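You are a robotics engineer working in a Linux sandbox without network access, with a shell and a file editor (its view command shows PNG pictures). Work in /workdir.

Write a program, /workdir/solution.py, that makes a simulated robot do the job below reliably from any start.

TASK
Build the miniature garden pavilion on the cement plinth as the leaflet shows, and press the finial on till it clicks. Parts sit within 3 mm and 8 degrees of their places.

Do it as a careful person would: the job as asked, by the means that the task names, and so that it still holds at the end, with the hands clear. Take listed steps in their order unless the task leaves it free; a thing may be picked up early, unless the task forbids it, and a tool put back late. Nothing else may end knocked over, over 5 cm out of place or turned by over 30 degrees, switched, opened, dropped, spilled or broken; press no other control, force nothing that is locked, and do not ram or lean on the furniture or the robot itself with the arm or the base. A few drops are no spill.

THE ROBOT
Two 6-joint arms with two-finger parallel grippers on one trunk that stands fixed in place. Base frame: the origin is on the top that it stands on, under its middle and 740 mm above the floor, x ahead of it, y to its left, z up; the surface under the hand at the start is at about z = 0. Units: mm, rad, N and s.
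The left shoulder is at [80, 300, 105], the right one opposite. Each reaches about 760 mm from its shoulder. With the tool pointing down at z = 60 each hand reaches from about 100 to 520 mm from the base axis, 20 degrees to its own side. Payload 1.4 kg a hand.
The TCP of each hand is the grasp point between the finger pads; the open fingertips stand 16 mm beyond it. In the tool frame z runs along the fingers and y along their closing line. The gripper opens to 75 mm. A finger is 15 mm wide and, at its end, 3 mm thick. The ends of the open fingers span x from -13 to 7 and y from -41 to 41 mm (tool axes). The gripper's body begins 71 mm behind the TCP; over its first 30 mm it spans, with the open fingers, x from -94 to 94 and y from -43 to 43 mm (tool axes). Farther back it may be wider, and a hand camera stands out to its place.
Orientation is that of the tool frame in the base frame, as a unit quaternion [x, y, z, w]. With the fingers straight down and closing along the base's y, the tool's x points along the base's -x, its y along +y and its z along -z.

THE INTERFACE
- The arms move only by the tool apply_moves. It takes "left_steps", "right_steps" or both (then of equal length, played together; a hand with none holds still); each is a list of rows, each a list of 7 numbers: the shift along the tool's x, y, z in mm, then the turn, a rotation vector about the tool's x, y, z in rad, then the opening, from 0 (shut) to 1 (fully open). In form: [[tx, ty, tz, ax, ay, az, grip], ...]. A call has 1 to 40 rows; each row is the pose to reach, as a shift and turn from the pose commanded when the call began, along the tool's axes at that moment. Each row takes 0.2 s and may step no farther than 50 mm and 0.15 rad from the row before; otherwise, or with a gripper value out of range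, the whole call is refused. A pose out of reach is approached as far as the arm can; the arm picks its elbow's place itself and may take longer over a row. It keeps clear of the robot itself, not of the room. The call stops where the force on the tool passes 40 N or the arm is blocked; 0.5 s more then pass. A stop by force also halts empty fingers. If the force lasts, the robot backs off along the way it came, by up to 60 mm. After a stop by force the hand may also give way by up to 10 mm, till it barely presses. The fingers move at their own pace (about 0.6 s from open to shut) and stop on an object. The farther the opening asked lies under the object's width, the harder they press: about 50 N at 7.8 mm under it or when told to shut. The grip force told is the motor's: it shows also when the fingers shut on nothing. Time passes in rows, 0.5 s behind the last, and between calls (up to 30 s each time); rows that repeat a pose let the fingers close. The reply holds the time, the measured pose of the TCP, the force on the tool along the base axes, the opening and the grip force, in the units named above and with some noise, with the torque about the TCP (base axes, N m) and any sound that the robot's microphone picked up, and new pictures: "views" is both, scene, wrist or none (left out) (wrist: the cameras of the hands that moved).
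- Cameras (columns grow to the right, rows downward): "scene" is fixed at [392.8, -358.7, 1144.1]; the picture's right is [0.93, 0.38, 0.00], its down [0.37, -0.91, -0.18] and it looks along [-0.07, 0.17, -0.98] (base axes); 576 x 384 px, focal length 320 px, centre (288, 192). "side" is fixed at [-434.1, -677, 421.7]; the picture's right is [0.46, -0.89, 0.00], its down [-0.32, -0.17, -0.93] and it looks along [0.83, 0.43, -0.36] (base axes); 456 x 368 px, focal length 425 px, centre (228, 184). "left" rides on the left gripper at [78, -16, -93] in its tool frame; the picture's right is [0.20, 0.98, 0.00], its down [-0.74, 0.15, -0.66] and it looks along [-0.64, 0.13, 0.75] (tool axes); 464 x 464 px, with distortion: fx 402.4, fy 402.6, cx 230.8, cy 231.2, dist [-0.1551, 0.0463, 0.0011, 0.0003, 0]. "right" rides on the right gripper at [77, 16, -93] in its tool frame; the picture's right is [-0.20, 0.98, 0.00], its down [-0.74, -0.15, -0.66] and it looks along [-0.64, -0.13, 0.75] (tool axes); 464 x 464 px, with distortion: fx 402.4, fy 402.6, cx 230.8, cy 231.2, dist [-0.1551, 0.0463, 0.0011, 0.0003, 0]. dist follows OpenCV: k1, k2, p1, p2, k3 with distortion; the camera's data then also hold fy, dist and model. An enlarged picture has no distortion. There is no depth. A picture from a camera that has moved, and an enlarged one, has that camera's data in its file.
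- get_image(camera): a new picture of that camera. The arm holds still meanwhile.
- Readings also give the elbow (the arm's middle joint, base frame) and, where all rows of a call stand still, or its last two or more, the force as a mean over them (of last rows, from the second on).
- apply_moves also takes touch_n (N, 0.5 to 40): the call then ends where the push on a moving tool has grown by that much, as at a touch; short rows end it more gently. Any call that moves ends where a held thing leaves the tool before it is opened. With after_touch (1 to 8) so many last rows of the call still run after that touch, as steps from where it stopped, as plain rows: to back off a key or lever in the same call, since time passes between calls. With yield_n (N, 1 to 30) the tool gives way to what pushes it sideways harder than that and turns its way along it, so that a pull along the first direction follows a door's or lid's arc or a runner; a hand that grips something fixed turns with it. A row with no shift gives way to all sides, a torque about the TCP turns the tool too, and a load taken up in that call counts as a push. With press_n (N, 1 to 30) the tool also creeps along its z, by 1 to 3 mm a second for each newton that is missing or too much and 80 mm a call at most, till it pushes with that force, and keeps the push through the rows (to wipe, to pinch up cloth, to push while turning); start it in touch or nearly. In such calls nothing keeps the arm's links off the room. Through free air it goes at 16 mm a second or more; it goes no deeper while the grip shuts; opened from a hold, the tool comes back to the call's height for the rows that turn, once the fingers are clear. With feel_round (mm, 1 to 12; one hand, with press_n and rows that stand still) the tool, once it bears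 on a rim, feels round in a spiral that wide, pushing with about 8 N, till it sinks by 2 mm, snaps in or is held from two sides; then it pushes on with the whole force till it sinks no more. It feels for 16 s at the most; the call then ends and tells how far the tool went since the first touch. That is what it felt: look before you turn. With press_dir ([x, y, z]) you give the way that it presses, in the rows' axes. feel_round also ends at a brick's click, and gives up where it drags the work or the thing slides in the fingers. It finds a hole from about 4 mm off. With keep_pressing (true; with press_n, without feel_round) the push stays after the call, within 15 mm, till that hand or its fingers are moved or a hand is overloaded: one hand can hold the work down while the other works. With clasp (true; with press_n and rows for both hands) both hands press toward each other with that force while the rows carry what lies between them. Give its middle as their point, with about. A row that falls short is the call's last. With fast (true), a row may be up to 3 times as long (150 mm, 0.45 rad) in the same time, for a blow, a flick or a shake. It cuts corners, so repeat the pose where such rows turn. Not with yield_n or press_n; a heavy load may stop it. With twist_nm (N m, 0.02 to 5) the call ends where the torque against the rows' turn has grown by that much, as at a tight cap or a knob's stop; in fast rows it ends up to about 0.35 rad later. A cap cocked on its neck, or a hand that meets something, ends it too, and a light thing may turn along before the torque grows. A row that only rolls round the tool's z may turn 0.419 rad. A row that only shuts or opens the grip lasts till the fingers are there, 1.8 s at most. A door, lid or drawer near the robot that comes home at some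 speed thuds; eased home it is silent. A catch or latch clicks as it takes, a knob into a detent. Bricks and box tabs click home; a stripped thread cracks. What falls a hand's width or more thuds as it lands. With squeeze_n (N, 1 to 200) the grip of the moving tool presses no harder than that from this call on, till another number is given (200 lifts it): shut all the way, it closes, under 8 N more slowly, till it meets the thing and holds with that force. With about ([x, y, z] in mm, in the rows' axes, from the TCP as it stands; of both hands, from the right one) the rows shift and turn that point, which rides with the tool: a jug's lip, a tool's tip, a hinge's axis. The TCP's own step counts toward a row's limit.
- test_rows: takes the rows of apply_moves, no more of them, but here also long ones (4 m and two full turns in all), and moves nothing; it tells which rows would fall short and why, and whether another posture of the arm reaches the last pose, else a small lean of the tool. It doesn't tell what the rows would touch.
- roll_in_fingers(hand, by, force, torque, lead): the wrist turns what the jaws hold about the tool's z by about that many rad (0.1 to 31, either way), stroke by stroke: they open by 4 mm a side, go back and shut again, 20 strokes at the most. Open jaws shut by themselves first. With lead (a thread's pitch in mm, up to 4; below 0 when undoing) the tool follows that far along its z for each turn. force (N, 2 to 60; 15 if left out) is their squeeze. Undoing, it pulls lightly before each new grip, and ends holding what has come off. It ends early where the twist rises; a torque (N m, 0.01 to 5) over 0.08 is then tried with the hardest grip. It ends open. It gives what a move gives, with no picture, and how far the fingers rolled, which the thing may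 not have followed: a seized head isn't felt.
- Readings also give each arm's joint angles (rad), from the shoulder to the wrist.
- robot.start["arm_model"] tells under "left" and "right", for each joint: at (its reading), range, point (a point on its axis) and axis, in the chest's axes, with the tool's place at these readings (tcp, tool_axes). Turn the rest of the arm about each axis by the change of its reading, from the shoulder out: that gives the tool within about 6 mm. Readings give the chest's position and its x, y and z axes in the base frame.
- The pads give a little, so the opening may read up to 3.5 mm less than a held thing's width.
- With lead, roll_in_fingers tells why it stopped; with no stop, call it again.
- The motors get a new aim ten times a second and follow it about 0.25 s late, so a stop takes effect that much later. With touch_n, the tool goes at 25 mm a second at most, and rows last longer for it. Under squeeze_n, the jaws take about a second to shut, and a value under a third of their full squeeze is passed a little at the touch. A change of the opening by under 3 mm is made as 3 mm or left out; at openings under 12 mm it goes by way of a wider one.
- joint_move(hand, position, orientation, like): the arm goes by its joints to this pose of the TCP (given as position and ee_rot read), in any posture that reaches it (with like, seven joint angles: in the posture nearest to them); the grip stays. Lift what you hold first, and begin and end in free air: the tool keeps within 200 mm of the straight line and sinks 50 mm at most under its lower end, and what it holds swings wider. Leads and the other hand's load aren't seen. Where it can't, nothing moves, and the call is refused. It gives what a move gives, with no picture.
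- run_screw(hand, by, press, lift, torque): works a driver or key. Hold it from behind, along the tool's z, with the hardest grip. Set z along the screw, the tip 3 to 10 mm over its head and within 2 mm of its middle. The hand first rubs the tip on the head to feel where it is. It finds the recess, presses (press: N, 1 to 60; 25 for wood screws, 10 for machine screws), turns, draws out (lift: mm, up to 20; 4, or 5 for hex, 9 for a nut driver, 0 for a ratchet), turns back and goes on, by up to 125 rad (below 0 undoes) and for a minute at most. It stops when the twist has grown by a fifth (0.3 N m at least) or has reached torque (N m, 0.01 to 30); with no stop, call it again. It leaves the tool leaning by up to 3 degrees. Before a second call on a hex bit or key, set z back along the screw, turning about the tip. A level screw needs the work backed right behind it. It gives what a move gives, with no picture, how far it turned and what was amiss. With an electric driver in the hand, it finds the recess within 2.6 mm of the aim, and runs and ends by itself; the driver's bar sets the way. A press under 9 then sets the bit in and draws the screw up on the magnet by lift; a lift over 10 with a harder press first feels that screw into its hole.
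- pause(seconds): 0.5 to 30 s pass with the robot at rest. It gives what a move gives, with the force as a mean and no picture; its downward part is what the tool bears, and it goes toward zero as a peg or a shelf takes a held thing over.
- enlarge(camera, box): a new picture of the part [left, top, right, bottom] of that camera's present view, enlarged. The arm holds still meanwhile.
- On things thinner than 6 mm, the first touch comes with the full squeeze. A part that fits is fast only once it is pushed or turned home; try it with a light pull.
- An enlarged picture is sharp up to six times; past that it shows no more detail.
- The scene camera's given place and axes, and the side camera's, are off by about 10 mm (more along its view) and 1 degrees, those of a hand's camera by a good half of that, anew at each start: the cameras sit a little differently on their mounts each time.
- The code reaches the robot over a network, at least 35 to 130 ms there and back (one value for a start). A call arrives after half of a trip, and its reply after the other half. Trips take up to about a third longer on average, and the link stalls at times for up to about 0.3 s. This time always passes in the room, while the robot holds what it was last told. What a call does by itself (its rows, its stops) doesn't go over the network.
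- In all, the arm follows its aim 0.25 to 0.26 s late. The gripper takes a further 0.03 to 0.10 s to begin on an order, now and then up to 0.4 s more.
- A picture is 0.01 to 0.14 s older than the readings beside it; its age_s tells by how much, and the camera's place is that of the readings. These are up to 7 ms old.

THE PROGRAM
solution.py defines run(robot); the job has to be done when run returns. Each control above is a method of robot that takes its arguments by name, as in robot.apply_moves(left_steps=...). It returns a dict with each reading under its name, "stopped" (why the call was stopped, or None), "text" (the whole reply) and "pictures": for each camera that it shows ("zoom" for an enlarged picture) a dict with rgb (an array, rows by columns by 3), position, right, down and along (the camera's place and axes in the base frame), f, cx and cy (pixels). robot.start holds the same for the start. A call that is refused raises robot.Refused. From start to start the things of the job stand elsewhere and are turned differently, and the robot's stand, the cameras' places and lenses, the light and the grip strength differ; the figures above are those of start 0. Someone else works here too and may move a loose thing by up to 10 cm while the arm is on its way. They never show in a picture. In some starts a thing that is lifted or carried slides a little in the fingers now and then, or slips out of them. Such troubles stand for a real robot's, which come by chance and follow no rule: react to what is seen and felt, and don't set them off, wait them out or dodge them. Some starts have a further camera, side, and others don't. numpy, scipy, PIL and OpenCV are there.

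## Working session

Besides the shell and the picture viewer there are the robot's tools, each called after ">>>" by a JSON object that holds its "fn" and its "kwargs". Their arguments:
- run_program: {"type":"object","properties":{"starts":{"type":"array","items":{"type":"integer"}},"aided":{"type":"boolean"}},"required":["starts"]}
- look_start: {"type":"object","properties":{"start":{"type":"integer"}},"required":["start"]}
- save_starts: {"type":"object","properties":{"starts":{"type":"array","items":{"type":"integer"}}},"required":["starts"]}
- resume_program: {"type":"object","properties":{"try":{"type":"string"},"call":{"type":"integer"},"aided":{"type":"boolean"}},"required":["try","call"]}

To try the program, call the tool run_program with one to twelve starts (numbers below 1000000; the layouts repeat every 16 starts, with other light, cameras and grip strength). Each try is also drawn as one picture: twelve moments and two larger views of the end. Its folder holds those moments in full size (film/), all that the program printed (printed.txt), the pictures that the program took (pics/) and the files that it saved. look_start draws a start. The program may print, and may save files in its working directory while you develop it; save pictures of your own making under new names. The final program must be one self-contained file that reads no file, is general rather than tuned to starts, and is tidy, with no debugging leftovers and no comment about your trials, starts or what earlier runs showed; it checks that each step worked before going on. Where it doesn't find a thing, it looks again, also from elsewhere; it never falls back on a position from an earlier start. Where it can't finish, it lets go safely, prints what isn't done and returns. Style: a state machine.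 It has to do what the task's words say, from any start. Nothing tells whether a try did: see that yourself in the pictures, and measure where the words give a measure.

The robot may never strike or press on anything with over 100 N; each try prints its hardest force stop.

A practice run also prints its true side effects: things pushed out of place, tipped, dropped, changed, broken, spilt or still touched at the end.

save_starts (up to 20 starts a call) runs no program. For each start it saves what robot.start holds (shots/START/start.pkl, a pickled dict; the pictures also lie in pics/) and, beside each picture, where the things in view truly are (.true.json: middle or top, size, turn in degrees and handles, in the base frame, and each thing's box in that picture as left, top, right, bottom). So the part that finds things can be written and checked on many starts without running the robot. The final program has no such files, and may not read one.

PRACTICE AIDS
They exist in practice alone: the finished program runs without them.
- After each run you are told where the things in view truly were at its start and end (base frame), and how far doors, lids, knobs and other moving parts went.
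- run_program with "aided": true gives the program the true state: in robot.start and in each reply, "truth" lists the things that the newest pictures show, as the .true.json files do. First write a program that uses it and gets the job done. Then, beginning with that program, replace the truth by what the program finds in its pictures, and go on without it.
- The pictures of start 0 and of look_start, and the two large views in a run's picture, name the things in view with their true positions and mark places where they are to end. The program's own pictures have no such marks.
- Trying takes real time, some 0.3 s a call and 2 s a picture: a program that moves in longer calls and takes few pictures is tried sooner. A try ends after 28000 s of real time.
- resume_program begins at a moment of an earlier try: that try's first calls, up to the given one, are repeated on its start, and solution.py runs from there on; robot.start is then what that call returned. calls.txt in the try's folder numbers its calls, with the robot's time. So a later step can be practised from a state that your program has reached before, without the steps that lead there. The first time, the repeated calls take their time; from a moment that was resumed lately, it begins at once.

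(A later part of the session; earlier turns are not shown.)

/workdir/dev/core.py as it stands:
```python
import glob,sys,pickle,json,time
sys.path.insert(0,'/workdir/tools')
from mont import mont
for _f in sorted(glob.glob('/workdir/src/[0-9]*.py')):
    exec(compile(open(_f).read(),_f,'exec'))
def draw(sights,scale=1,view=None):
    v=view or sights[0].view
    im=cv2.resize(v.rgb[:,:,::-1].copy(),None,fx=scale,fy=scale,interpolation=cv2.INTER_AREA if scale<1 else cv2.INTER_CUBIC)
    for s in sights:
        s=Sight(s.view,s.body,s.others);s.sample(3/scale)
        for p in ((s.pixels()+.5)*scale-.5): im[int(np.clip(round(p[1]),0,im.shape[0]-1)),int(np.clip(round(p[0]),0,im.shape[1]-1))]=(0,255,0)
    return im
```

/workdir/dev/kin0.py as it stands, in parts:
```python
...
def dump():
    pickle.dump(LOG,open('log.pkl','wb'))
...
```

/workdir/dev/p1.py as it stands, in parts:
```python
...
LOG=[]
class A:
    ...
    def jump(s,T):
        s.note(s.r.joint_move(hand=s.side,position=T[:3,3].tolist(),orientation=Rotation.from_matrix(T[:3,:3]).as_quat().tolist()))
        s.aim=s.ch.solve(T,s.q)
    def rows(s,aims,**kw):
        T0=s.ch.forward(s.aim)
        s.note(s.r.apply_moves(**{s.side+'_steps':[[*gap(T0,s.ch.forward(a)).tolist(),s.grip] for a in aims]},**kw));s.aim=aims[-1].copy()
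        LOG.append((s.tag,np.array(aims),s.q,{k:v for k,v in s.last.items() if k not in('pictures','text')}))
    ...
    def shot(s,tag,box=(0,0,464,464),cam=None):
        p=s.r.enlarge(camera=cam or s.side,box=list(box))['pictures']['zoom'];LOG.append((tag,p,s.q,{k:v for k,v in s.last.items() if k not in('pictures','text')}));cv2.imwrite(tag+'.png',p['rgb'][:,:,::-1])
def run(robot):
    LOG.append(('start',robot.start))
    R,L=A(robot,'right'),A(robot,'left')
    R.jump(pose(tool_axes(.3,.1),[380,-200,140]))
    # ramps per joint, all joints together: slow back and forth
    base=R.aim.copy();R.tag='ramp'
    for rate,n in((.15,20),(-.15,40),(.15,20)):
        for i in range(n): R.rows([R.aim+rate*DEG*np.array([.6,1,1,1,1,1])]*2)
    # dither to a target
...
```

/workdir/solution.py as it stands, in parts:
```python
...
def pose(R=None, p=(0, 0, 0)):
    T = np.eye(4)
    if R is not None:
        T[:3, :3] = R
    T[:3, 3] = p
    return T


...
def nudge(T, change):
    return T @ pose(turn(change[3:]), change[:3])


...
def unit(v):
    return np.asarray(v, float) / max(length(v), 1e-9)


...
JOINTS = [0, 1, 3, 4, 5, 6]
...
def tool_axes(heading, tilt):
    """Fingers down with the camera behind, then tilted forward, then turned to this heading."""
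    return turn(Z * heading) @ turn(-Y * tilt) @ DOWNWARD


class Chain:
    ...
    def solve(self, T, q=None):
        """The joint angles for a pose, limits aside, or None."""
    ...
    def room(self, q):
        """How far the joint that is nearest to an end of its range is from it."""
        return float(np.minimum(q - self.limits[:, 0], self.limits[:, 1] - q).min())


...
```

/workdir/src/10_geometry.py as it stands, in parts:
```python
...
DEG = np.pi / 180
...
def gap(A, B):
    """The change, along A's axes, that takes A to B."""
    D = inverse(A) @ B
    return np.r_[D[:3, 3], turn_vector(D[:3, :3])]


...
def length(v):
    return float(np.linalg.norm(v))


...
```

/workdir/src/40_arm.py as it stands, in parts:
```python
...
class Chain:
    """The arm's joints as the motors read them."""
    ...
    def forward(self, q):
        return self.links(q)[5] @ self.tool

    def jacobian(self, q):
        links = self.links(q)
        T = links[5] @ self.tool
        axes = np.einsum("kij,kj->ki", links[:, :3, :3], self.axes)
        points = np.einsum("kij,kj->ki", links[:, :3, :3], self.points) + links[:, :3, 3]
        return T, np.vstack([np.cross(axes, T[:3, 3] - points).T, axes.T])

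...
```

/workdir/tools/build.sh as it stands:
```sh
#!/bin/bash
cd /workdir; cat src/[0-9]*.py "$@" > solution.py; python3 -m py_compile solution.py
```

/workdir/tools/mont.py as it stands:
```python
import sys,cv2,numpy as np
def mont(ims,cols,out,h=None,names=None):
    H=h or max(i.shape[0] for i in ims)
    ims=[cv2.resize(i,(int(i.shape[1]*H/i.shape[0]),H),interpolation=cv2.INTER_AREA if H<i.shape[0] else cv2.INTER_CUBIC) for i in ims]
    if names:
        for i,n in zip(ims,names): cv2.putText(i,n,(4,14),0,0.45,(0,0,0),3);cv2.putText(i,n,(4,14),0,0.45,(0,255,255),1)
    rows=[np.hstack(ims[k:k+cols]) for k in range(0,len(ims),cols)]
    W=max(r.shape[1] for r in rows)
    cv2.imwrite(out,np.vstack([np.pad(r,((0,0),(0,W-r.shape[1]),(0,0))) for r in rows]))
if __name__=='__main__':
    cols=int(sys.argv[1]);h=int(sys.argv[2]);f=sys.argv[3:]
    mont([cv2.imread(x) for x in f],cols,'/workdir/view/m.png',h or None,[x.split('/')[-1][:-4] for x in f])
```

>>> {"fn": "run_program", "kwargs": {"starts": [13]}}

```text
start 13: the program crashed; ended at 80 s after 82 calls; force stops 0; side effects: none; picture: runs/007_start13/film.png
truly, at the start (base frame, mm): cement plinth middle [353.0, -99.0, 15.0], turned -101.0 degrees; step block middle [202.0, -372.0, 10.0], turned 133.0 degrees; miniature table middle [200.0, -219.0, 19.0], turned 52.0 degrees; drum stool middle [537.0, -457.0, 13.0], turned -172.0 degrees; grooved post middle [174.0, 230.0, 56.0], turned -76.0 degrees; grooved post middle [188.0, 171.0, 56.0], turned -76.0 degrees; grooved post middle [202.0, 113.0, 56.0], turned -76.0 degrees; grooved post middle [216.0, 55.0, 56.0], turned -76.0 degrees; low railing middle [231.0, 207.0, 22.0], turned -76.0 degrees; low railing middle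 [257.0, 101.0, 22.0], turned -76.0 degrees; lattice screen middle [284.0, 164.0, 41.0], turned -76.0 degrees; beam frame middle [443.0, 134.0, 6.0], turned -59.0 degrees; large roof middle [414.0, -315.0, 32.0], turned -88.0 degrees; small roof middle [295.0, -464.0, 25.0], turned -80.0 degrees; finial middle [541.0, -253.0, 7.0], turned -136.0 degrees; parts holder middle [239.0, 153.0, 9.0], turned -76.0 degrees
truly, at the end (base frame, mm): cement plinth middle [353.0, -99.0, 15.0], turned -101.0 degrees; step block middle [202.0, -372.0, 10.0], turned 133.0 degrees; miniature table middle [200.0, -219.0, 19.0], turned 52.0 degrees; drum stool middle [537.0, -457.0, 13.0], turned -172.0 degrees; grooved post middle [174.0, 230.0, 56.0], turned -76.0 degrees; grooved post middle [188.0, 171.0, 56.0], turned -76.0 degrees; grooved post middle [202.0, 113.0, 56.0], turned -76.0 degrees; grooved post middle [216.0, 55.0, 56.0], turned -76.0 degrees; low railing middle [231.0, 207.0, 22.0], turned -76.0 degrees; low railing middle [257.0, 101.0, 22.0], turned -76.0 degrees; lattice screen middle [284.0, 164.0, 41.0], turned -76.0 degrees; beam frame middle [443.0, 134.0, 6.0], turned -59.0 degrees; large roof middle [414.0, -315.0, 32.0], turned -88.0 degrees; small roof middle [295.0, -464.0, 25.0], turned -80.0 degrees; finial middle [541.0, -253.0, 7.0], turned -136.0 degrees; parts holder middle [239.0, 153.0, 9.0], turned -76.0 degrees
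Traceback (most recent call last):
  File "solution.py", line 544, in run
    R.rows([tgt]+[tgt+R.band*(1.8-1.0*(i//(n//12))/12)*(-1)**(i//(n//12)) for i in range(n)]+[tgt]);R.pause(1)
    ~~~~~~^^^^^^^^^^^^^^^^^^^^^^^^^^^^^^^^^^^^^^^^^^^^^^^^^^^^^^^^^^^^^^^^^^^^^^^^^^^^^^^^^^^^^^^^^
  File "solution.py", line 524, in rows
    s.note(s.r.apply_moves(**{s.side+'_steps':[[*gap(T0,s.ch.forward(a)).tolist(),s.grip] for a in aims]},**kw));s.aim=aims[-1].copy()
           ~~~~~~~~~~~~~~~^^^^^^^^^^^^^^^^^^^^^^^^^^^^^^^^^^^^^^^^^^^^^^^^^^^^^^^^^^^^^^^^^^^^^^^^^^^^^^^^^^^^^
Refused: row 3 steps farther than a row can; nothing moved
```

```bash
cd /workdir; sed -i 's/tgt+R.band\*(1.8-1.0\*/tgt+R.band*[1,1,-1,1,1,1]*(1.7-1.0*/' dev/p1.py; tools/build.sh dev/p1.py
```

```text
(no output)
```

>>> {"fn": "run_program", "kwargs": {"starts": [13]}}

```text
start 13: the program crashed; ended at 105 s after 92 calls; force stops 0; side effects: none; picture: runs/008_start13/film.png
truly, at the start (base frame, mm): cement plinth middle [353.0, -99.0, 15.0], turned -101.0 degrees; step block middle [202.0, -372.0, 10.0], turned 133.0 degrees; miniature table middle [200.0, -219.0, 19.0], turned 52.0 degrees; drum stool middle [537.0, -457.0, 13.0], turned -172.0 degrees; grooved post middle [174.0, 230.0, 56.0], turned -76.0 degrees; grooved post middle [188.0, 171.0, 56.0], turned -76.0 degrees; grooved post middle [202.0, 113.0, 56.0], turned -76.0 degrees; grooved post middle [216.0, 55.0, 56.0], turned -76.0 degrees; low railing middle [231.0, 207.0, 22.0], turned -76.0 degrees; low railing middle [257.0, 101.0, 22.0], turned -76.0 degrees; lattice screen middle [284.0, 164.0, 41.0], turned -76.0 degrees; beam frame middle [443.0, 134.0, 6.0], turned -59.0 degrees; large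 roof middle [414.0, -315.0, 32.0], turned -88.0 degrees; small roof middle [295.0, -464.0, 25.0], turned -80.0 degrees; finial middle [541.0, -253.0, 7.0], turned -136.0 degrees; parts holder middle [239.0, 153.0, 9.0], turned -76.0 degrees
truly, at the end (base frame, mm): cement plinth middle [353.0, -99.0, 15.0], turned -101.0 degrees; step block middle [202.0, -372.0, 10.0], turned 133.0 degrees; miniature table middle [200.0, -219.0, 19.0], turned 52.0 degrees; drum stool middle [537.0, -457.0, 13.0], turned -172.0 degrees; grooved post middle [174.0, 230.0, 56.0], turned -76.0 degrees; grooved post middle [188.0, 171.0, 56.0], turned -76.0 degrees; grooved post middle [202.0, 113.0, 56.0], turned -76.0 degrees; grooved post middle [216.0, 55.0, 56.0], turned -76.0 degrees; low railing middle [231.0, 207.0, 22.0], turned -76.0 degrees; low railing middle [257.0, 101.0, 22.0], turned -76.0 degrees; lattice screen middle [284.0, 164.0, 41.0], turned -76.0 degrees; beam frame middle [443.0, 134.0, 6.0], turned -59.0 degrees; large roof middle [414.0, -315.0, 32.0], turned -88.0 degrees; small roof middle [295.0, -464.0, 25.0], turned -80.0 degrees; finial middle [541.0, -253.0, 7.0], turned -136.0 degrees; parts holder middle [239.0, 153.0, 9.0], turned -76.0 degrees
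Traceback (most recent call last):
  File "solution.py", line 544, in run
    R.rows([tgt]+[tgt+R.band*[1,1,-1,1,1,1]*(1.7-1.0*(i//(n//12))/12)*(-1)**(i//(n//12)) for i in range(n)]+[tgt]);R.pause(1)
    ~~~~~~^^^^^^^^^^^^^^^^^^^^^^^^^^^^^^^^^^^^^^^^^^^^^^^^^^^^^^^^^^^^^^^^^^^^^^^^^^^^^^^^^^^^^^^^^^^^^^^^^^^^^^^^
  File "solution.py", line 524, in rows
    s.note(s.r.apply_moves(**{s.side+'_steps':[[*gap(T0,s.ch.forward(a)).tolist(),s.grip] for a in aims]},**kw));s.aim=aims[-1].copy()
           ~~~~~~~~~~~~~~~^^^^^^^^^^^^^^^^^^^^^^^^^^^^^^^^^^^^^^^^^^^^^^^^^^^^^^^^^^^^^^^^^^^^^^^^^^^^^^^^^^^^^
Refused: row 1 steps farther than a row can; nothing moved
```

```bash
cd /workdir; python3 - <<'E'
s=open('dev/p1.py').read()
s=s.replace("""        T0=s.ch.forward(s.aim)
""","""        T0=s.ch.forward(s.aim);full=[s.aim]
        for a in aims:
            d=gap(s.ch.forward(full[-1]),s.ch.forward(a));n=int(max(length(d[:3])/45,length(d[3:])/.14))+1
            full+=list(np.linspace(full[-1],a,n+1)[1:])
        aims=full[1:]
""")
open('dev/p1.py','w').write(s)
E
tools/build.sh dev/p1.py
```

```text
(no output)
```

>>> {"fn": "run_program", "kwargs": {"starts": [13]}}

```text
start 13: the program ran to its end; ended at 298 s after 217 calls; force stops 2, the hardest at 43 N; side effects: none; picture: runs/009_start13/film.png
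truly, at the start (base frame, mm): cement plinth middle [353.0, -99.0, 15.0], turned -101.0 degrees; step block middle [202.0, -372.0, 10.0], turned 133.0 degrees; miniature table middle [200.0, -219.0, 19.0], turned 52.0 degrees; drum stool middle [537.0, -457.0, 13.0], turned -172.0 degrees; grooved post middle [174.0, 230.0, 56.0], turned -76.0 degrees; grooved post middle [188.0, 171.0, 56.0], turned -76.0 degrees; grooved post middle [202.0, 113.0, 56.0], turned -76.0 degrees; grooved post middle [216.0, 55.0, 56.0], turned -76.0 degrees; low railing middle [231.0, 207.0, 22.0], turned -76.0 degrees; low railing middle [257.0, 101.0, 22.0], turned -76.0 degrees; lattice screen middle [284.0, 164.0, 41.0], turned -76.0 degrees; beam frame middle [443.0, 134.0, 6.0], turned -59.0 degrees; large roof middle [414.0, -315.0, 32.0], turned -88.0 degrees; small roof middle [295.0, -464.0, 25.0], turned -80.0 degrees; finial middle [541.0, -253.0, 7.0], turned -136.0 degrees; parts holder middle [239.0, 153.0, 9.0], turned -76.0 degrees
truly, at the end (base frame, mm): cement plinth middle [353.0, -99.0, 15.0], turned -101.0 degrees; step block middle [202.0, -372.0, 10.0], turned 133.0 degrees; miniature table middle [200.0, -219.0, 19.0], turned 52.0 degrees; drum stool middle [537.0, -457.0, 13.0], turned -172.0 degrees; grooved post middle [174.0, 230.0, 56.0], turned -76.0 degrees; grooved post middle [188.0, 171.0, 56.0], turned -76.0 degrees; grooved post middle [202.0, 113.0, 56.0], turned -76.0 degrees; grooved post middle [216.0, 55.0, 56.0], turned -76.0 degrees; low railing middle [231.0, 207.0, 22.0], turned -76.0 degrees; low railing middle [257.0, 101.0, 22.0], turned -76.0 degrees; lattice screen middle [284.0, 164.0, 41.0], turned -76.0 degrees; beam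 frame middle [443.0, 134.0, 6.0], turned -59.0 degrees; large roof middle [414.0, -315.0, 32.0], turned -88.0 degrees; small roof middle [295.0, -464.0, 25.0], turned -80.0 degrees; parts holder middle [239.0, 153.0, 9.0], turned -76.0 degrees; leaflet middle [646.0, 228.0, 133.0], turned -89.0 degrees
!! t: 255.1
left_position: [397.5, 293.8, 117.1]
left_ee_rot: [-0.004, 1.0, -0.006, -0.001]
left_contact_force: [-0.2, -0.8, 0.4]
left_mean force: [0.14, 0.08, 0.37]
left_ft_torque: [0.0, -0.01, 0.0]
left_finger_gap: 75.1
left_grip_force: 0.2
left_joint angles: [0.01, 0.431, 0.0, 1.332, 1.381, 1.559, 0.016]
left_elbow: [190.2, 299.1, 345.2]
right_position: [301.3, -239.3, 18.9]
right_ee_rot: [-0.052, 0.963, 0.016, 0.263]
right_contact_force: [-7.8, -1.1, 18.6]
right_mean force: [-14.8, -2.75, 35.6]
right_ft_torque: [-0.04, 0.19, -0.01]
right_finger_gap: 0.0
right_grip_force: 0.6
right_joint angles: [0.278, -0.319, 0.0, 2.569, 0.365, 1.655, 0.147]
right_elbow: [-1.1, -317.0, 355.9]
right joints allow a turn about the tool's z of: [1.92, -2.443]
chest position: [-0.2, -0.1, 104.9]
chest axes: [[1.0, -0.0001, 0.0002], [0.0001, 1.0, -0.0001], [-0.0002, 0.0001, 1.0]]
stops so far: 1, the hardest at 43 N
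stopped in row 4 (right hand): the force on the tool passed its limit at 43 N (the readings are from after the stop); the commanded pose is now the measured one
!! t: 263.2
left_position: [397.5, 293.8, 117.1]
left_ee_rot: [-0.004, 1.0, -0.006, -0.001]
left_contact_force: [0.3, -0.4, 0.2]
left_mean force: [-0.31, 0.15, 0.16]
left_ft_torque: [0.02, -0.01, 0.01]
left_finger_gap: 75.1
left_grip_force: 0.0
left_joint angles: [0.01, 0.431, 0.0, 1.332, 1.381, 1.559, 0.016]
left_elbow: [190.2, 299.1, 345.2]
right_position: [302.0, -238.5, 22.3]
right_ee_rot: [-0.052, 0.961, 0.018, 0.272]
right_contact_force: [-3.7, -0.5, 6.8]
right_mean force: [-16.0, -2.52, 35.21]
right_ft_torque: [-0.02, 0.08, 0.01]
right_finger_gap: 0.0
right_grip_force: 0.1
right_joint angles: [0.278, -0.339, 0.0, 2.574, 0.36, 1.653, 0.147]
right_elbow: [-5.0, -318.9, 354.0]
right joints allow a turn about the tool's z of: [1.92, -2.443]
chest position: [-0.2, -0.1, 104.9]
chest axes: [[1.0, 0.0, 0.0001], [0.0, 1.0, -0.0001], [-0.0001, 0.0001, 1.0]]
stops so far: 2, the hardest at 43 N
stopped in row 3 (right hand): the force on the tool passed its limit at 42 N (the readings are from after the stop); the commanded pose is now the measured one
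```

```bash
cd /workdir/dev; cat > a4.py <<'E'
from core import *
np.set_printoptions(linewidth=200,suppress=True,precision=2)
L=pickle.load(open('/workdir/runs/009_start13/log.pkl','rb'))
ch=Chain(L[0][1],'right')
R=[e for e in L if e[0]=='ramp']
import PIL.Image,PIL.ImageDraw
im=np.full((330,1260,3),255,np.uint8)
A=np.array([e[1][-1] for e in R])/DEG;Q=np.array([e[2] for e in R])/DEG
for j in range(6):
    lag=A[:,j]-Q[:,j]
    cv2.line(im,(j*210,165),(j*210+200,165),(200,200,200))
    for y in(-1,1):cv2.line(im,(j*210,165+y*100),(j*210+200,165+y*100),(200,200,200))
    cv2.polylines(im,[np.c_[j*210+np.arange(80)*2.5,165-lag*100].astype(np.int32)],False,(0,0,255))
cv2.imwrite('/workdir/view/m.png',im)
print('dither');
for e in L:
    if e[0]=='dither_p': print((e[2]-e[1][-1])/DEG,gap(ch.forward(e[1][-1]),ch.forward(e[2]))[:3])
print('ff')
for i,e in enumerate(L):
    if e[0]=='target': print((e[1]-L[i-1][2])/DEG,(L[i+1][2]-e[1])/DEG,(L[i+2][2]-e[1])/DEG)
for e in L:
    if e[0] in('press0','press30'):
        r=e[3];T,J=ch.jacobian(e[2]);F=np.array(r.get('right_mean force',r['right_contact_force']))
        if ch.forward(e[1][-1])[2,3]>-22 :print(e[0],ch.forward(e[1][-1])[2,3].round(),r['right_position'],F,(e[1][-1]-e[2])/DEG,J[:3].T@F/1000)
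E
python3 a4.py
```

```text
dither
[ 0.18  0.16  0.08  0.03 -0.21  0.04] [0.53 1.77 1.14]
[ 0.23  0.64 -0.1  -0.07  0.46 -0.04] [-0.8  -0.01  3.18]
[ 0.11  0.53  0.62 -0.39  0.2   0.15] [0.8  0.19 5.43]
[ 0.15  0.6   0.21  0.04 -0.3  -0.16] [1.11 1.75 4.01]
[ 0.17  0.37  0.57 -0.24  0.26  0.1 ] [1.44 0.32 4.33]
[-0.15 -0.1   0.12 -0.02 -0.32 -0.27] [ 0.45 -0.14 -0.05]
[-0.05  0.    0.52 -0.22  0.05  0.01] [ 1.25 -0.45  2.05]
[-0.01 -0.15  0.36 -0.08  0.04 -0.23] [ 1.2  -0.35  0.58]
[-0.03  0.02  0.5  -0.2   0.14  0.16] [ 1.33 -0.36  2.09]
[-0.03  0.05  0.23 -0.25  0.09 -0.04] [-0.08 -0.49  1.29]
[ 0.02  0.23 -0.1   0.21 -0.   -0.02] [0.5  0.13 0.79]
[ 0.06  0.4   0.31  0.07  0.01 -0.13] [1.57 0.38 3.35]
ff
[-1.62  1.5   0.51  1.79 -0.69 -2.96] [-0.15 -0.13  0.52  0.04 -0.11 -0.47] [-0.15  0.04  0.64  0.21 -0.17 -0.47]
[-0.06 -0.22  0.39  0.1  -0.82 -0.6 ] [-0.06  0.17  0.82  0.13  0.13 -0.2 ] [-0.06  0.17  0.87  0.25  0.13 -0.2 ]
[ 1.77  1.36 -1.28 -0.    0.89  0.94] [ 0.07 -0.16  0.19 -0.4  -0.03  0.38] [ 0.07 -0.16  0.08 -0.4  -0.03  0.38]
[ 0.44  0.13 -0.05 -0.13  0.53 -1.13] [-0.04  0.16 -0.35 -0.1  -0.13 -0.31] [-0.04  0.16 -0.35 -0.1  -0.13 -0.36]
[-0.28  0.07 -2.85  0.67 -1.3   1.72] [-0.07  0.11 -0.24  0.31 -0.3   0.17] [-0.12  0.11 -0.3   0.42 -0.36  0.17]
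[-0.06  0.33  0.61  0.19 -0.44 -0.76] [ 0.06 -0.22  0.65  0.21 -0.08 -0.27] [-0.05 -0.22  0.65  0.21 -0.08 -0.27]
[ 3.51 -0.22 -1.38  0.29 -0.38  1.7 ] [ 0.22  0.05  0.17  0.51 -0.13  0.42] [ 0.27  0.05  0.17  0.51 -0.13  0.53]
[ 0.02  0.01 -0.36  0.23 -0.52  0.33] [ 0.21  0.05  0.36 -0.12  0.12  0.24] [ 0.21  0.05  0.36 -0.12 -0.17  0.24]
[ 3.05 -3.05 -4.93  1.23  5.1  -2.  ] [ 0.05 -0.45  0.98 -0.32  0.   -0.18] [ 0.16 -0.45  0.98 -0.32  0.18 -0.18]
[-0.63  0.29 -0.42 -0.25 -0.17  0.27] [-0.12  0.11 -0.21 -0.15 -0.28  0.14] [-0.12  0.11 -0.21 -0.49 -0.28  0.25]
[-0.81  0.56 -0.35 -1.69 -0.64 -1.9 ] [-0.28  0.19 -0.16  0.09 -0.16 -0.45] [-0.28  0.19 -0.22  0.09 -0.16 -0.51]
[ 0.   -0.56 -0.55  0.73 -0.03 -0.03] [ 0.28  0.16  0.32 -0.33 -0.2  -0.09] [ 0.4   0.05  0.32 -0.33 -0.2  -0.09]
[ 1.02 -0.84 -0.46  0.85  0.56 -2.32] [ 0.18  0.33 -0.12  0.18  0.35  0.03] [ 0.18  0.33 -0.12  0.18  0.35 -0.09]
[ 0.42 -0.3  -0.53 -0.45 -0.2   0.81] [ 0.21  0.3   0.01 -0.18 -0.21  0.39] [ 0.27  0.3   0.01 -0.18 -0.21  0.5 ]
[-2.35  0.32 -4.28 -0.    1.8  -0.47] [ 0.06  0.37 -0.25 -0.4   0.21 -0.33] [-0.06  0.37 -0.31 -0.4   0.21 -0.44]
[-0.31  0.12  0.35  0.33  0.99  0.1 ] [-0.14 -0.    1.03 -0.22  0.1   0.18] [-0.14 -0.    1.03  0.01  0.1   0.3 ]
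press0 60.0 [301.0, -251.1, 58.4] [2.48 1.03 0.22] [-0.26 -1.03  0.57 -0.43 -0.59  0.43] [ 0.13 -0.17 -0.86 -0.62 -0.09  0.03]
press0 30.0 [303.4, -250.3, 35.5] [0.4  0.28 1.07] [-0.26  0.56  0.81 -0.65 -0.59  0.31] [ 0.05 -0.28 -0.36 -0.06 -0.04  0.01]
press0 25.0 [304.2, -250.6, 31.0] [-0.28  0.16  1.23] [-0.14  0.6   0.96 -0.61 -0.59  0.31] [ 0.05 -0.26 -0.16  0.11 -0.04  0.01]
press0 20.0 [305.1, -250.2, 25.6] [-0.21  0.28  1.31] [-0.26  0.31  1.15 -0.58 -0.59  0.31] [ 0.08 -0.29 -0.2   0.09 -0.06  0.01]
press0 15.0 [304.3, -250.5, 20.5] [0.15 0.49 1.53] [-0.14  0.4   0.92 -0.54 -0.59  0.31] [ 0.11 -0.37 -0.37  0.   -0.08  0.02]
press0 10.0 [304.8, -250.5, 16.0] [0.13 0.4  1.21] [-0.14  0.5   1.02 -0.74 -0.59  0.31] [ 0.09 -0.3  -0.3  -0.   -0.06  0.02]
press0 5.0 [304.9, -250.3, 15.0] [0.73 0.63 6.18] [-0.14  0.97  1.55 -1.63 -0.59  0.31] [ 0.12 -1.49 -1.45  0.05 -0.09  0.02]
press0 -0.0 [304.9, -250.3, 14.6] [ 1.03  0.85 10.57] [-0.14  1.52  2.17 -2.69 -0.59  0.31] [ 0.16 -2.54 -2.39  0.14 -0.13  0.03]
press0 -5.0 [305.2, -250.3, 14.3] [ 1.47  0.65 15.77] [-0.14  2.1   2.66 -3.75 -0.59  0.31] [ 0.09 -3.77 -3.51  0.25 -0.09  0.02]
press0 -10.0 [305.2, -250.3, 13.9] [ 1.61  0.65 19.55] [-0.14  2.69  3.19 -4.76 -0.59  0.31] [ 0.08 -4.66 -4.27  0.35 -0.09  0.01]
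press0 -15.0 [304.9, -250.2, 13.6] [ 1.3   0.49 23.19] [-0.14  3.31  3.52 -5.71 -0.59  0.31] [ 0.06 -5.46 -4.83  0.58 -0.09  0.01]
press0 -20.0 [303.7, -250.1, 12.7] [ 1.    0.33 26.17] [-0.26  3.95  3.89 -6.78 -0.59  0.31] [ 0.03 -6.1  -5.26  0.78 -0.07 -0.  ]
press0 -15.0 [305.0, -249.8, 13.4] [-0.15  0.29 24.71] [-0.26  3.37  3.41 -5.6  -0.53  0.31] [ 0.08 -5.67 -4.6   0.98 -0.11  0.01]
press0 -0.0 [304.9, -249.8, 14.8] [-0.02  0.11 14.46] [-0.26  1.81  1.77 -2.4  -0.53  0.31] [ 0.03 -3.32 -2.72  0.56 -0.05  0.  ]
press0 15.0 [304.0, -250.0, 15.6] [-0.49  0.    3.76] [-0.26  0.34  0.06  0.72 -0.53  0.31] [ 0.02 -0.82 -0.54  0.26 -0.02  0.  ]
press0 30.0 [296.1, -251.2, 21.9] [-0.88 -0.3  -1.42] [-0.26 -1.04 -1.08  0.84 -0.53  0.2 ] [-0.03  0.39  0.57  0.15  0.02 -0.01]
press0 80.0 [299.1, -251.1, 73.0] [-0.8 -0.5 -1.4] [-0.14 -0.71 -0.99  1.05 -0.53  0.31] [-0.08  0.34  0.54  0.15  0.06 -0.02]
press30 60.0 [300.5, -239.6, 60.7] [ 2.61 -0.33  1.15] [ 0.18 -0.83  0.88 -0.81  0.46  0.33] [-0.24 -0.37 -1.08 -0.65  0.17 -0.03]
press30 30.0 [302.1, -239.0, 34.6] [ 0.   -0.36  1.45] [ 0.18  0.09  0.99 -0.87  0.46  0.33] [-0.09 -0.33 -0.43 -0.1   0.07 -0.02]
press30 25.0 [302.8, -239.2, 30.1] [ 0.15 -0.03  1.57] [ 0.29  0.25  0.9  -0.76  0.46  0.33] [-0.02 -0.37 -0.54 -0.16  0.02 -0.  ]
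press30 20.0 [302.7, -239.0, 25.3] [ 0.14 -0.66  1.68] [ 0.18  0.27  0.96 -0.95  0.46  0.33] [-0.17 -0.38 -0.51 -0.13  0.12 -0.03]
press30 15.0 [301.6, -239.0, 22.1] [-1.77 -0.54  6.58] [ 0.18  0.8   1.11 -1.64  0.46  0.21] [-0.02 -1.35 -1.44 -0.11  0.05 -0.01]
press30 10.0 [301.5, -239.1, 21.7] [-4.45 -0.98 13.58] [ 0.18  1.37  1.94 -3.04  0.34  0.21] [ 0.03 -2.73 -2.71 -0.07  0.06 -0.02]
press30 5.0 [301.6, -239.4, 21.4] [-7.01 -1.17 19.09] [ 0.18  2.1   2.64 -4.46  0.34  0.21] [ 0.14 -3.77 -3.58  0.06  0.01 -0.02]
press30 0.0 [300.4, -239.5, 18.8] [-9.01 -1.63 24.5 ] [ 0.18  2.82  2.85 -5.46  0.34  0.21] [ 0.15 -4.79 -4.53  0.09  0.04 -0.03]
press30 -5.0 [300.3, -239.7, 18.5] [-12.17  -2.05  29.56] [ 0.18  3.82  3.39 -6.82  0.34  0.21] [ 0.24 -5.66 -5.05  0.38  0.01 -0.03]
press30 -10.0 [301.3, -239.3, 18.9] [-14.8   -2.75  35.6 ] [-0.05  4.58  4.26 -8.27  0.23  0.39] [ 0.24 -6.85 -6.04  0.48  0.05 -0.05]
press30 -15.0 [301.8, -238.2, 22.2] [-2.84 -0.74  8.49] [ -0.11   6.31   5.1  -10.04   0.34   0.39] [-0.   -1.71 -1.71 -0.06  0.05 -0.02]
press30 -20.0 [301.8, -238.4, 21.8] [-5.25 -0.78 13.37] [ -0.11   7.23   5.69 -11.61   0.34   0.39] [ 0.14 -2.63 -2.47  0.05 -0.01 -0.01]
press30 -15.0 [298.1, -240.4, 36.6] [-0.14  0.23 -1.78] [  0.06   8.03   7.85 -15.72   0.34   0.5 ] [ 0.06  0.41  0.59  0.16 -0.05  0.01]
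press30 -0.0 [299.4, -239.6, 51.9] [-0.05 -0.15 -1.9 ] [  0.06   6.31   8.75 -14.85   0.34   0.5 ] [-0.03  0.44  0.64  0.18  0.01 -0.01]
press30 15.0 [299.2, -239.9, 67.3] [ 0.19 -0.17 -2.17] [  0.06   5.09   9.31 -14.3    0.34   0.5 ] [-0.05  0.49  0.67  0.14  0.02 -0.01]
press30 30.0 [298.4, -239.5, 81.6] [-0.09 -0.18 -1.26] [ -0.11   4.22   9.53 -13.64   0.34   0.5 ] [-0.04  0.29  0.45  0.13  0.02 -0.01]
press30 80.0 [300.2, -239.1, 132.8] [-0.5 -0.5 -2.2] [ -0.05   1.26  10.99 -11.35   0.46   0.61] [-0.09  0.48  0.87  0.33  0.05 -0.02]
press30 80.0 [298.2, -239.7, 132.1] [-0.05 -0.56 -1.76] [ -0.05   1.26  10.99 -11.98   0.46   0.61] [-0.13  0.39  0.63  0.19  0.08 -0.02]
press30 80.0 [298.3, -239.6, 132.3] [ 0.1  -0.59 -1.8 ] [ -0.05   1.26  11.05 -11.98   0.46   0.61] [-0.15  0.4   0.62  0.16  0.09 -0.03]
press30 80.0 [298.4, -239.5, 132.5] [ 0.03 -0.66 -1.61] [ -0.05   1.26  11.05 -11.98   0.34   0.61] [-0.16  0.36  0.57  0.17  0.1  -0.03]
press30 80.0 [298.4, -239.2, 132.8] [ 0.27 -0.82 -1.54] [ -0.11   1.26  11.05 -11.98   0.34   0.39] [-0.21  0.35  0.51  0.12  0.13 -0.04]
press30 80.0 [298.5, -239.2, 133.0] [ 0.38 -0.4  -1.49] [ -0.05   1.26  11.17 -11.98   0.46   0.39] [-0.12  0.34  0.44  0.06  0.07 -0.02]
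press30 80.0 [298.5, -239.3, 133.2] [ 0.51 -0.37 -0.84] [ -0.05   1.26  11.17 -11.98   0.46   0.39] [-0.12  0.2   0.2  -0.02  0.08 -0.02]
```

View /workdir/view/m.png

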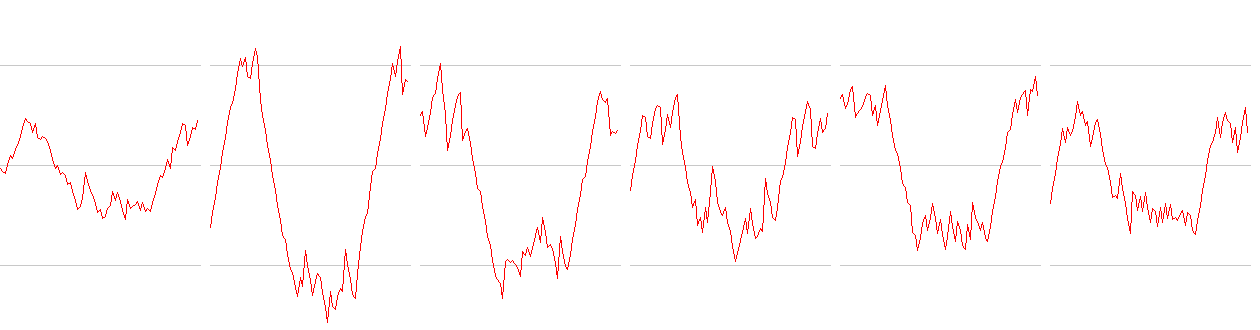

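```bash
cd /workdir/runs/009_start13;  python3 ../../tools/mont.py 4 440 grip0.png grip1.png grip2.png gripz0.png fingz1.png fingz0.3.png fing0.png sideL.png
```

```text
(no output)
```

View /workdir/view/m.png

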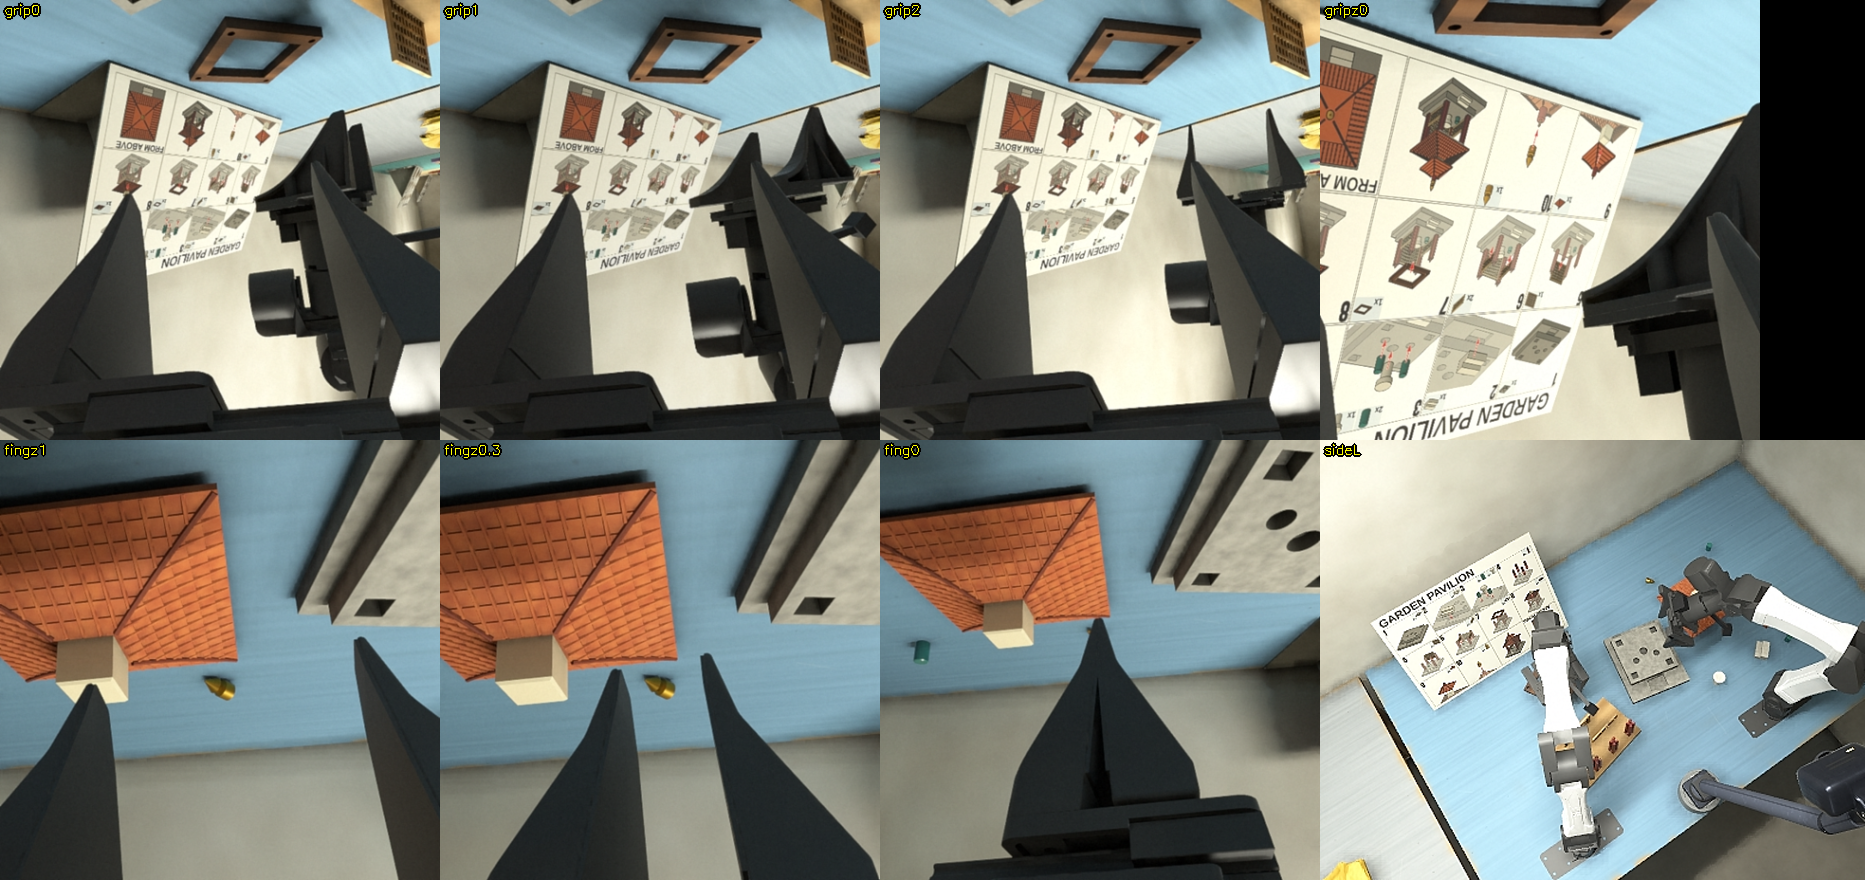

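```bash
cd /workdir; python3 - <<'E'
s=open('dev/p1.py').read()
open('dev/pa.py','w').write(s[:s.index('def run(robot)')]+'''
MOUNT={'right':pose(np.array([[-0.202, -0.7394, -0.6423], [0.9794, -0.1529, -0.1321], [-0.0005, -0.6557, 0.755]]),[77.5,16.3,-93.8]),'left':pose(np.array([[0.2041, -0.7384, -0.6427], [0.9789, 0.1548, 0.1331], [0.0012, -0.6563, 0.7545]]),[77.5,-16,-93.8])}
def see(side,P,dist,heading,tilt,up=0.):
    R=tool_axes(heading*DEG,tilt*DEG);M=MOUNT[side]
    return pose(R,np.array(P,float)-R@M[:3,:3]@unit([0,-up,1])*dist-R@M[:3,3])
def line(a,T,n=6):
    T0=a.ch.forward(a.aim);d=gap(T0,T);q=a.aim;out=[]
    for f in np.linspace(0,1,n+1)[1:]:
        q=a.ch.solve(nudge(T0,d*f),q);out.append(q)
    a.rows(out+[q])
def hold(a,g): a.grip=g;a.rows([a.aim]*6)
''')
E
cat > dev/p2.py <<'E'
def run(robot):
    LOG.append(('start',robot.start))
    R,L=A(robot,'right'),A(robot,'left');R.tag='r';L.tag='l'
    TP=lambda h,t,p:pose(tool_axes(h*DEG,t*DEG),p)
    L.jump(TP(0,25,[380,250,200]));R.jump(TP(20,30,[330,-230,220]))
    R.jump(see('right',[360,70,200],370,50,62,.25))
    for k,(hd,tl) in enumerate(((-37,12),(52,8),(-128,-5),(10,10))):
        L.jump(TP(hd,tl,[360,70,135]));L.pause(1);LOG.append((f'L{k}',L.q));R.pause(.5)
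        R.shot(f'grip{k}');R.shot(f'gripz{k}',(130,10,330,210))
    hold(L,.2);R.shot(f'gripz4',(130,10,330,210));hold(L,1)
    L.jump(TP(-20,30,[330,230,230]));L.jump(see('left',[340,-70,190],330,-60,52,.2))
    R.jump(TP(0,30,[330,-280,220]))
    for name,xy,z,hd in(('roof',(414,-315),52,2),('sroof',(295,-464),35,-35),('table',(200,-219),33,30),('step',(202,-372),20,43),('stool',(537,-457),20,-18)):
        tl=12 if name=='stool' else 0
        R.grip=.8;R.jump(TP(hd,tl+8,[*xy,125]));line(R,TP(hd,tl,[*xy,z]));hold(R,0);print(name,R.last['right_finger_gap'],R.last['right_grip_force'])
        line(R,TP(hd,tl+8,[*xy,125]));R.shot(name+'_held')
        R.jump(TP(30,30,[320,-200,210]))
        for k,(h2,t2) in enumerate(((80,60),(45,30))):
            R.jump(TP(h2,t2,[330,-90,200]));R.pause(.5)
            L.shot(f'{name}{k}',(120,40,340,260) if 'roof' in name else (170,90,290,210))
        R.jump(TP(30,30,[320,-200,210]))
        R.jump(TP(hd,tl+8,[*xy,125]));line(R,TP(hd,tl,[*xy,z+2]));hold(R,.8);line(R,TP(hd,tl+8,[*xy,125]))
    R.jump(TP(20,30,[330,-230,220]));R.jump(see('right',[340,30,180],330,55,52,.2));hold(R,1)
    L.jump(TP(-20,30,[330,230,230]))
    for name,xy,z,hd in(('post',(216,55),80,-76),('rail',(257,101),36,-76)):
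        L.grip=.5;L.jump(TP(hd,10,[*xy,170]));line(L,TP(hd,0,[*xy,z]));hold(L,0);print(name,L.last['left_finger_gap'],L.last['left_grip_force'])
        line(L,TP(hd,0,[*xy,z+40]));line(L,TP(hd,15,[*xy,200]));L.shot(name+'_held')
        for k,(h2,t2) in enumerate(((-80,60),(-40,30))):
            L.jump(TP(h2,t2,[330,80,210]));L.pause(.5)
            R.shot(f'{name}{k}',(150,60,330,240))
        if name=='post':
            L.jump(TP(0,15,[340,250,160]));line(L,TP(0,0,[340,250,76]));hold(L,.6);line(L,TP(0,15,[340,250,180]))
    pickle.dump(LOG,open('log.pkl','wb'))
E
cat > dev/mock.py <<'E'
from core import *
import runpy,os
class Mock:
    def __init__(s,n):
        s.start=pickle.load(open(f'/workdir/shots/{n}/start.pkl','rb'));s.r=dict(s.start);s.ch={h:Chain(s.start,h) for h in('left','right')};s.T={}
    def put(s,h,T):
        q=s.ch[h].solve(T,np.array(s.r[h+'_joint angles'])[JOINTS])
        if q is None or s.ch[h].room(q)<0.02: print('UNREACH',h,T[:3,3].round(),None if q is None else q.round(2));return dict(s.r)
        s.T[h]=T;s.r[h+'_joint angles']=np.insert(q,2,0);return dict(s.r)
    def joint_move(s,hand,position,orientation): return s.put(hand,pose(Rotation.from_quat(orientation).as_matrix(),position))
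    def apply_moves(s,**k):
        h='left' if 'left_steps' in k else 'right';return s.put(h,nudge(s.T[h],np.array(k[h+'_steps'][-1][:6])))
    def pause(s,seconds): return dict(s.r)
    def enlarge(s,**k): return {'pictures':{'zoom':s.start['pictures']['left']}}
os.chdir('/tmp');runpy.run_path('/workdir/solution.py')['run'](Mock(int(sys.argv[1])))
E
tools/build.sh dev/pa.py dev/p2.py; cd dev; python3 mock.py 13
```

```text
roof 75.1 0.1
sroof 75.1 0.1
table 75.1 0.1
step 75.1 0.1
stool 75.1 0.1
post 75.1 0.0
rail 75.1 0.0
```

>>> {"fn": "run_program", "kwargs": {"starts": [13]}}

```text
start 13: the program ran to its end; ended at 181 s after 146 calls; force stops 0; side effects: hut rail is still touched; picture: runs/010_start13/film.png
truly, at the start (base frame, mm): cement plinth middle [353.0, -99.0, 15.0], turned -101.0 degrees; step block middle [202.0, -372.0, 10.0], turned 133.0 degrees; miniature table middle [200.0, -219.0, 19.0], turned 52.0 degrees; drum stool middle [537.0, -457.0, 13.0], turned -172.0 degrees; grooved post middle [174.0, 230.0, 56.0], turned -76.0 degrees; grooved post middle [188.0, 171.0, 56.0], turned -76.0 degrees; grooved post middle [202.0, 113.0, 56.0], turned -76.0 degrees; grooved post middle [216.0, 55.0, 56.0], turned -76.0 degrees; low railing middle [231.0, 207.0, 22.0], turned -76.0 degrees; low railing middle [257.0, 101.0, 22.0], turned -76.0 degrees; lattice screen middle [284.0, 164.0, 41.0], turned -76.0 degrees; beam frame middle [443.0, 134.0, 6.0], turned -59.0 degrees; large roof middle [414.0, -315.0, 32.0], turned -88.0 degrees; small roof middle [295.0, -464.0, 25.0], turned -80.0 degrees; finial middle [541.0, -253.0, 7.0], turned -136.0 degrees; parts holder middle [239.0, 153.0, 9.0], turned -76.0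 degrees
truly, at the end (base frame, mm): cement plinth middle [353.0, -99.0, 15.0], turned -101.0 degrees; step block middle [196.0, -367.0, 10.0], turned 135.0 degrees; miniature table middle [201.0, -220.0, 19.0], turned 52.0 degrees; drum stool middle [538.0, -456.0, 13.0], turned -171.0 degrees; grooved post middle [176.0, 230.0, 56.0], turned -76.0 degrees; grooved post middle [190.0, 171.0, 56.0], turned -76.0 degrees; grooved post middle [205.0, 113.0, 56.0], turned -76.0 degrees; grooved post middle [339.0, 251.0, 50.0], turned -1.0 degrees; low railing middle [233.0, 208.0, 22.0], turned -76.0 degrees; low railing middle [336.0, 75.0, 193.0], turned -42.0 degrees; lattice screen middle [287.0, 165.0, 41.0], turned -76.0 degrees; beam frame middle [443.0, 134.0, 6.0], turned -59.0 degrees; large roof middle [413.0, -314.0, 32.0], turned -88.0 degrees; small roof middle [299.0, -458.0, 25.0], turned -81.0 degrees; parts holder middle [241.0, 153.0, 9.0], turned -76.0 degrees; leaflet middle [646.0, 228.0, 133.0], turned -89.0 degrees
roof 29.7 60.2
sroof 14.6 60.2
table 30.0 60.2
step 45.1 59.7
stool 14.3 59.8
post 15.1 59.7
rail 3.0 60.0
```

```bash
cd /workdir/runs/010_start13;  python3 ../../tools/mont.py 5 370 gripz0.png gripz1.png gripz2.png gripz3.png gripz4.png roof0.png roof1.png sroof0.png sroof1.png table0.png step0.png stool0.png post0.png post1.png rail1.png roof_held.png sroof_held.png table_held.png post_held.png stool_held.png
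```

```text
(no output)
```

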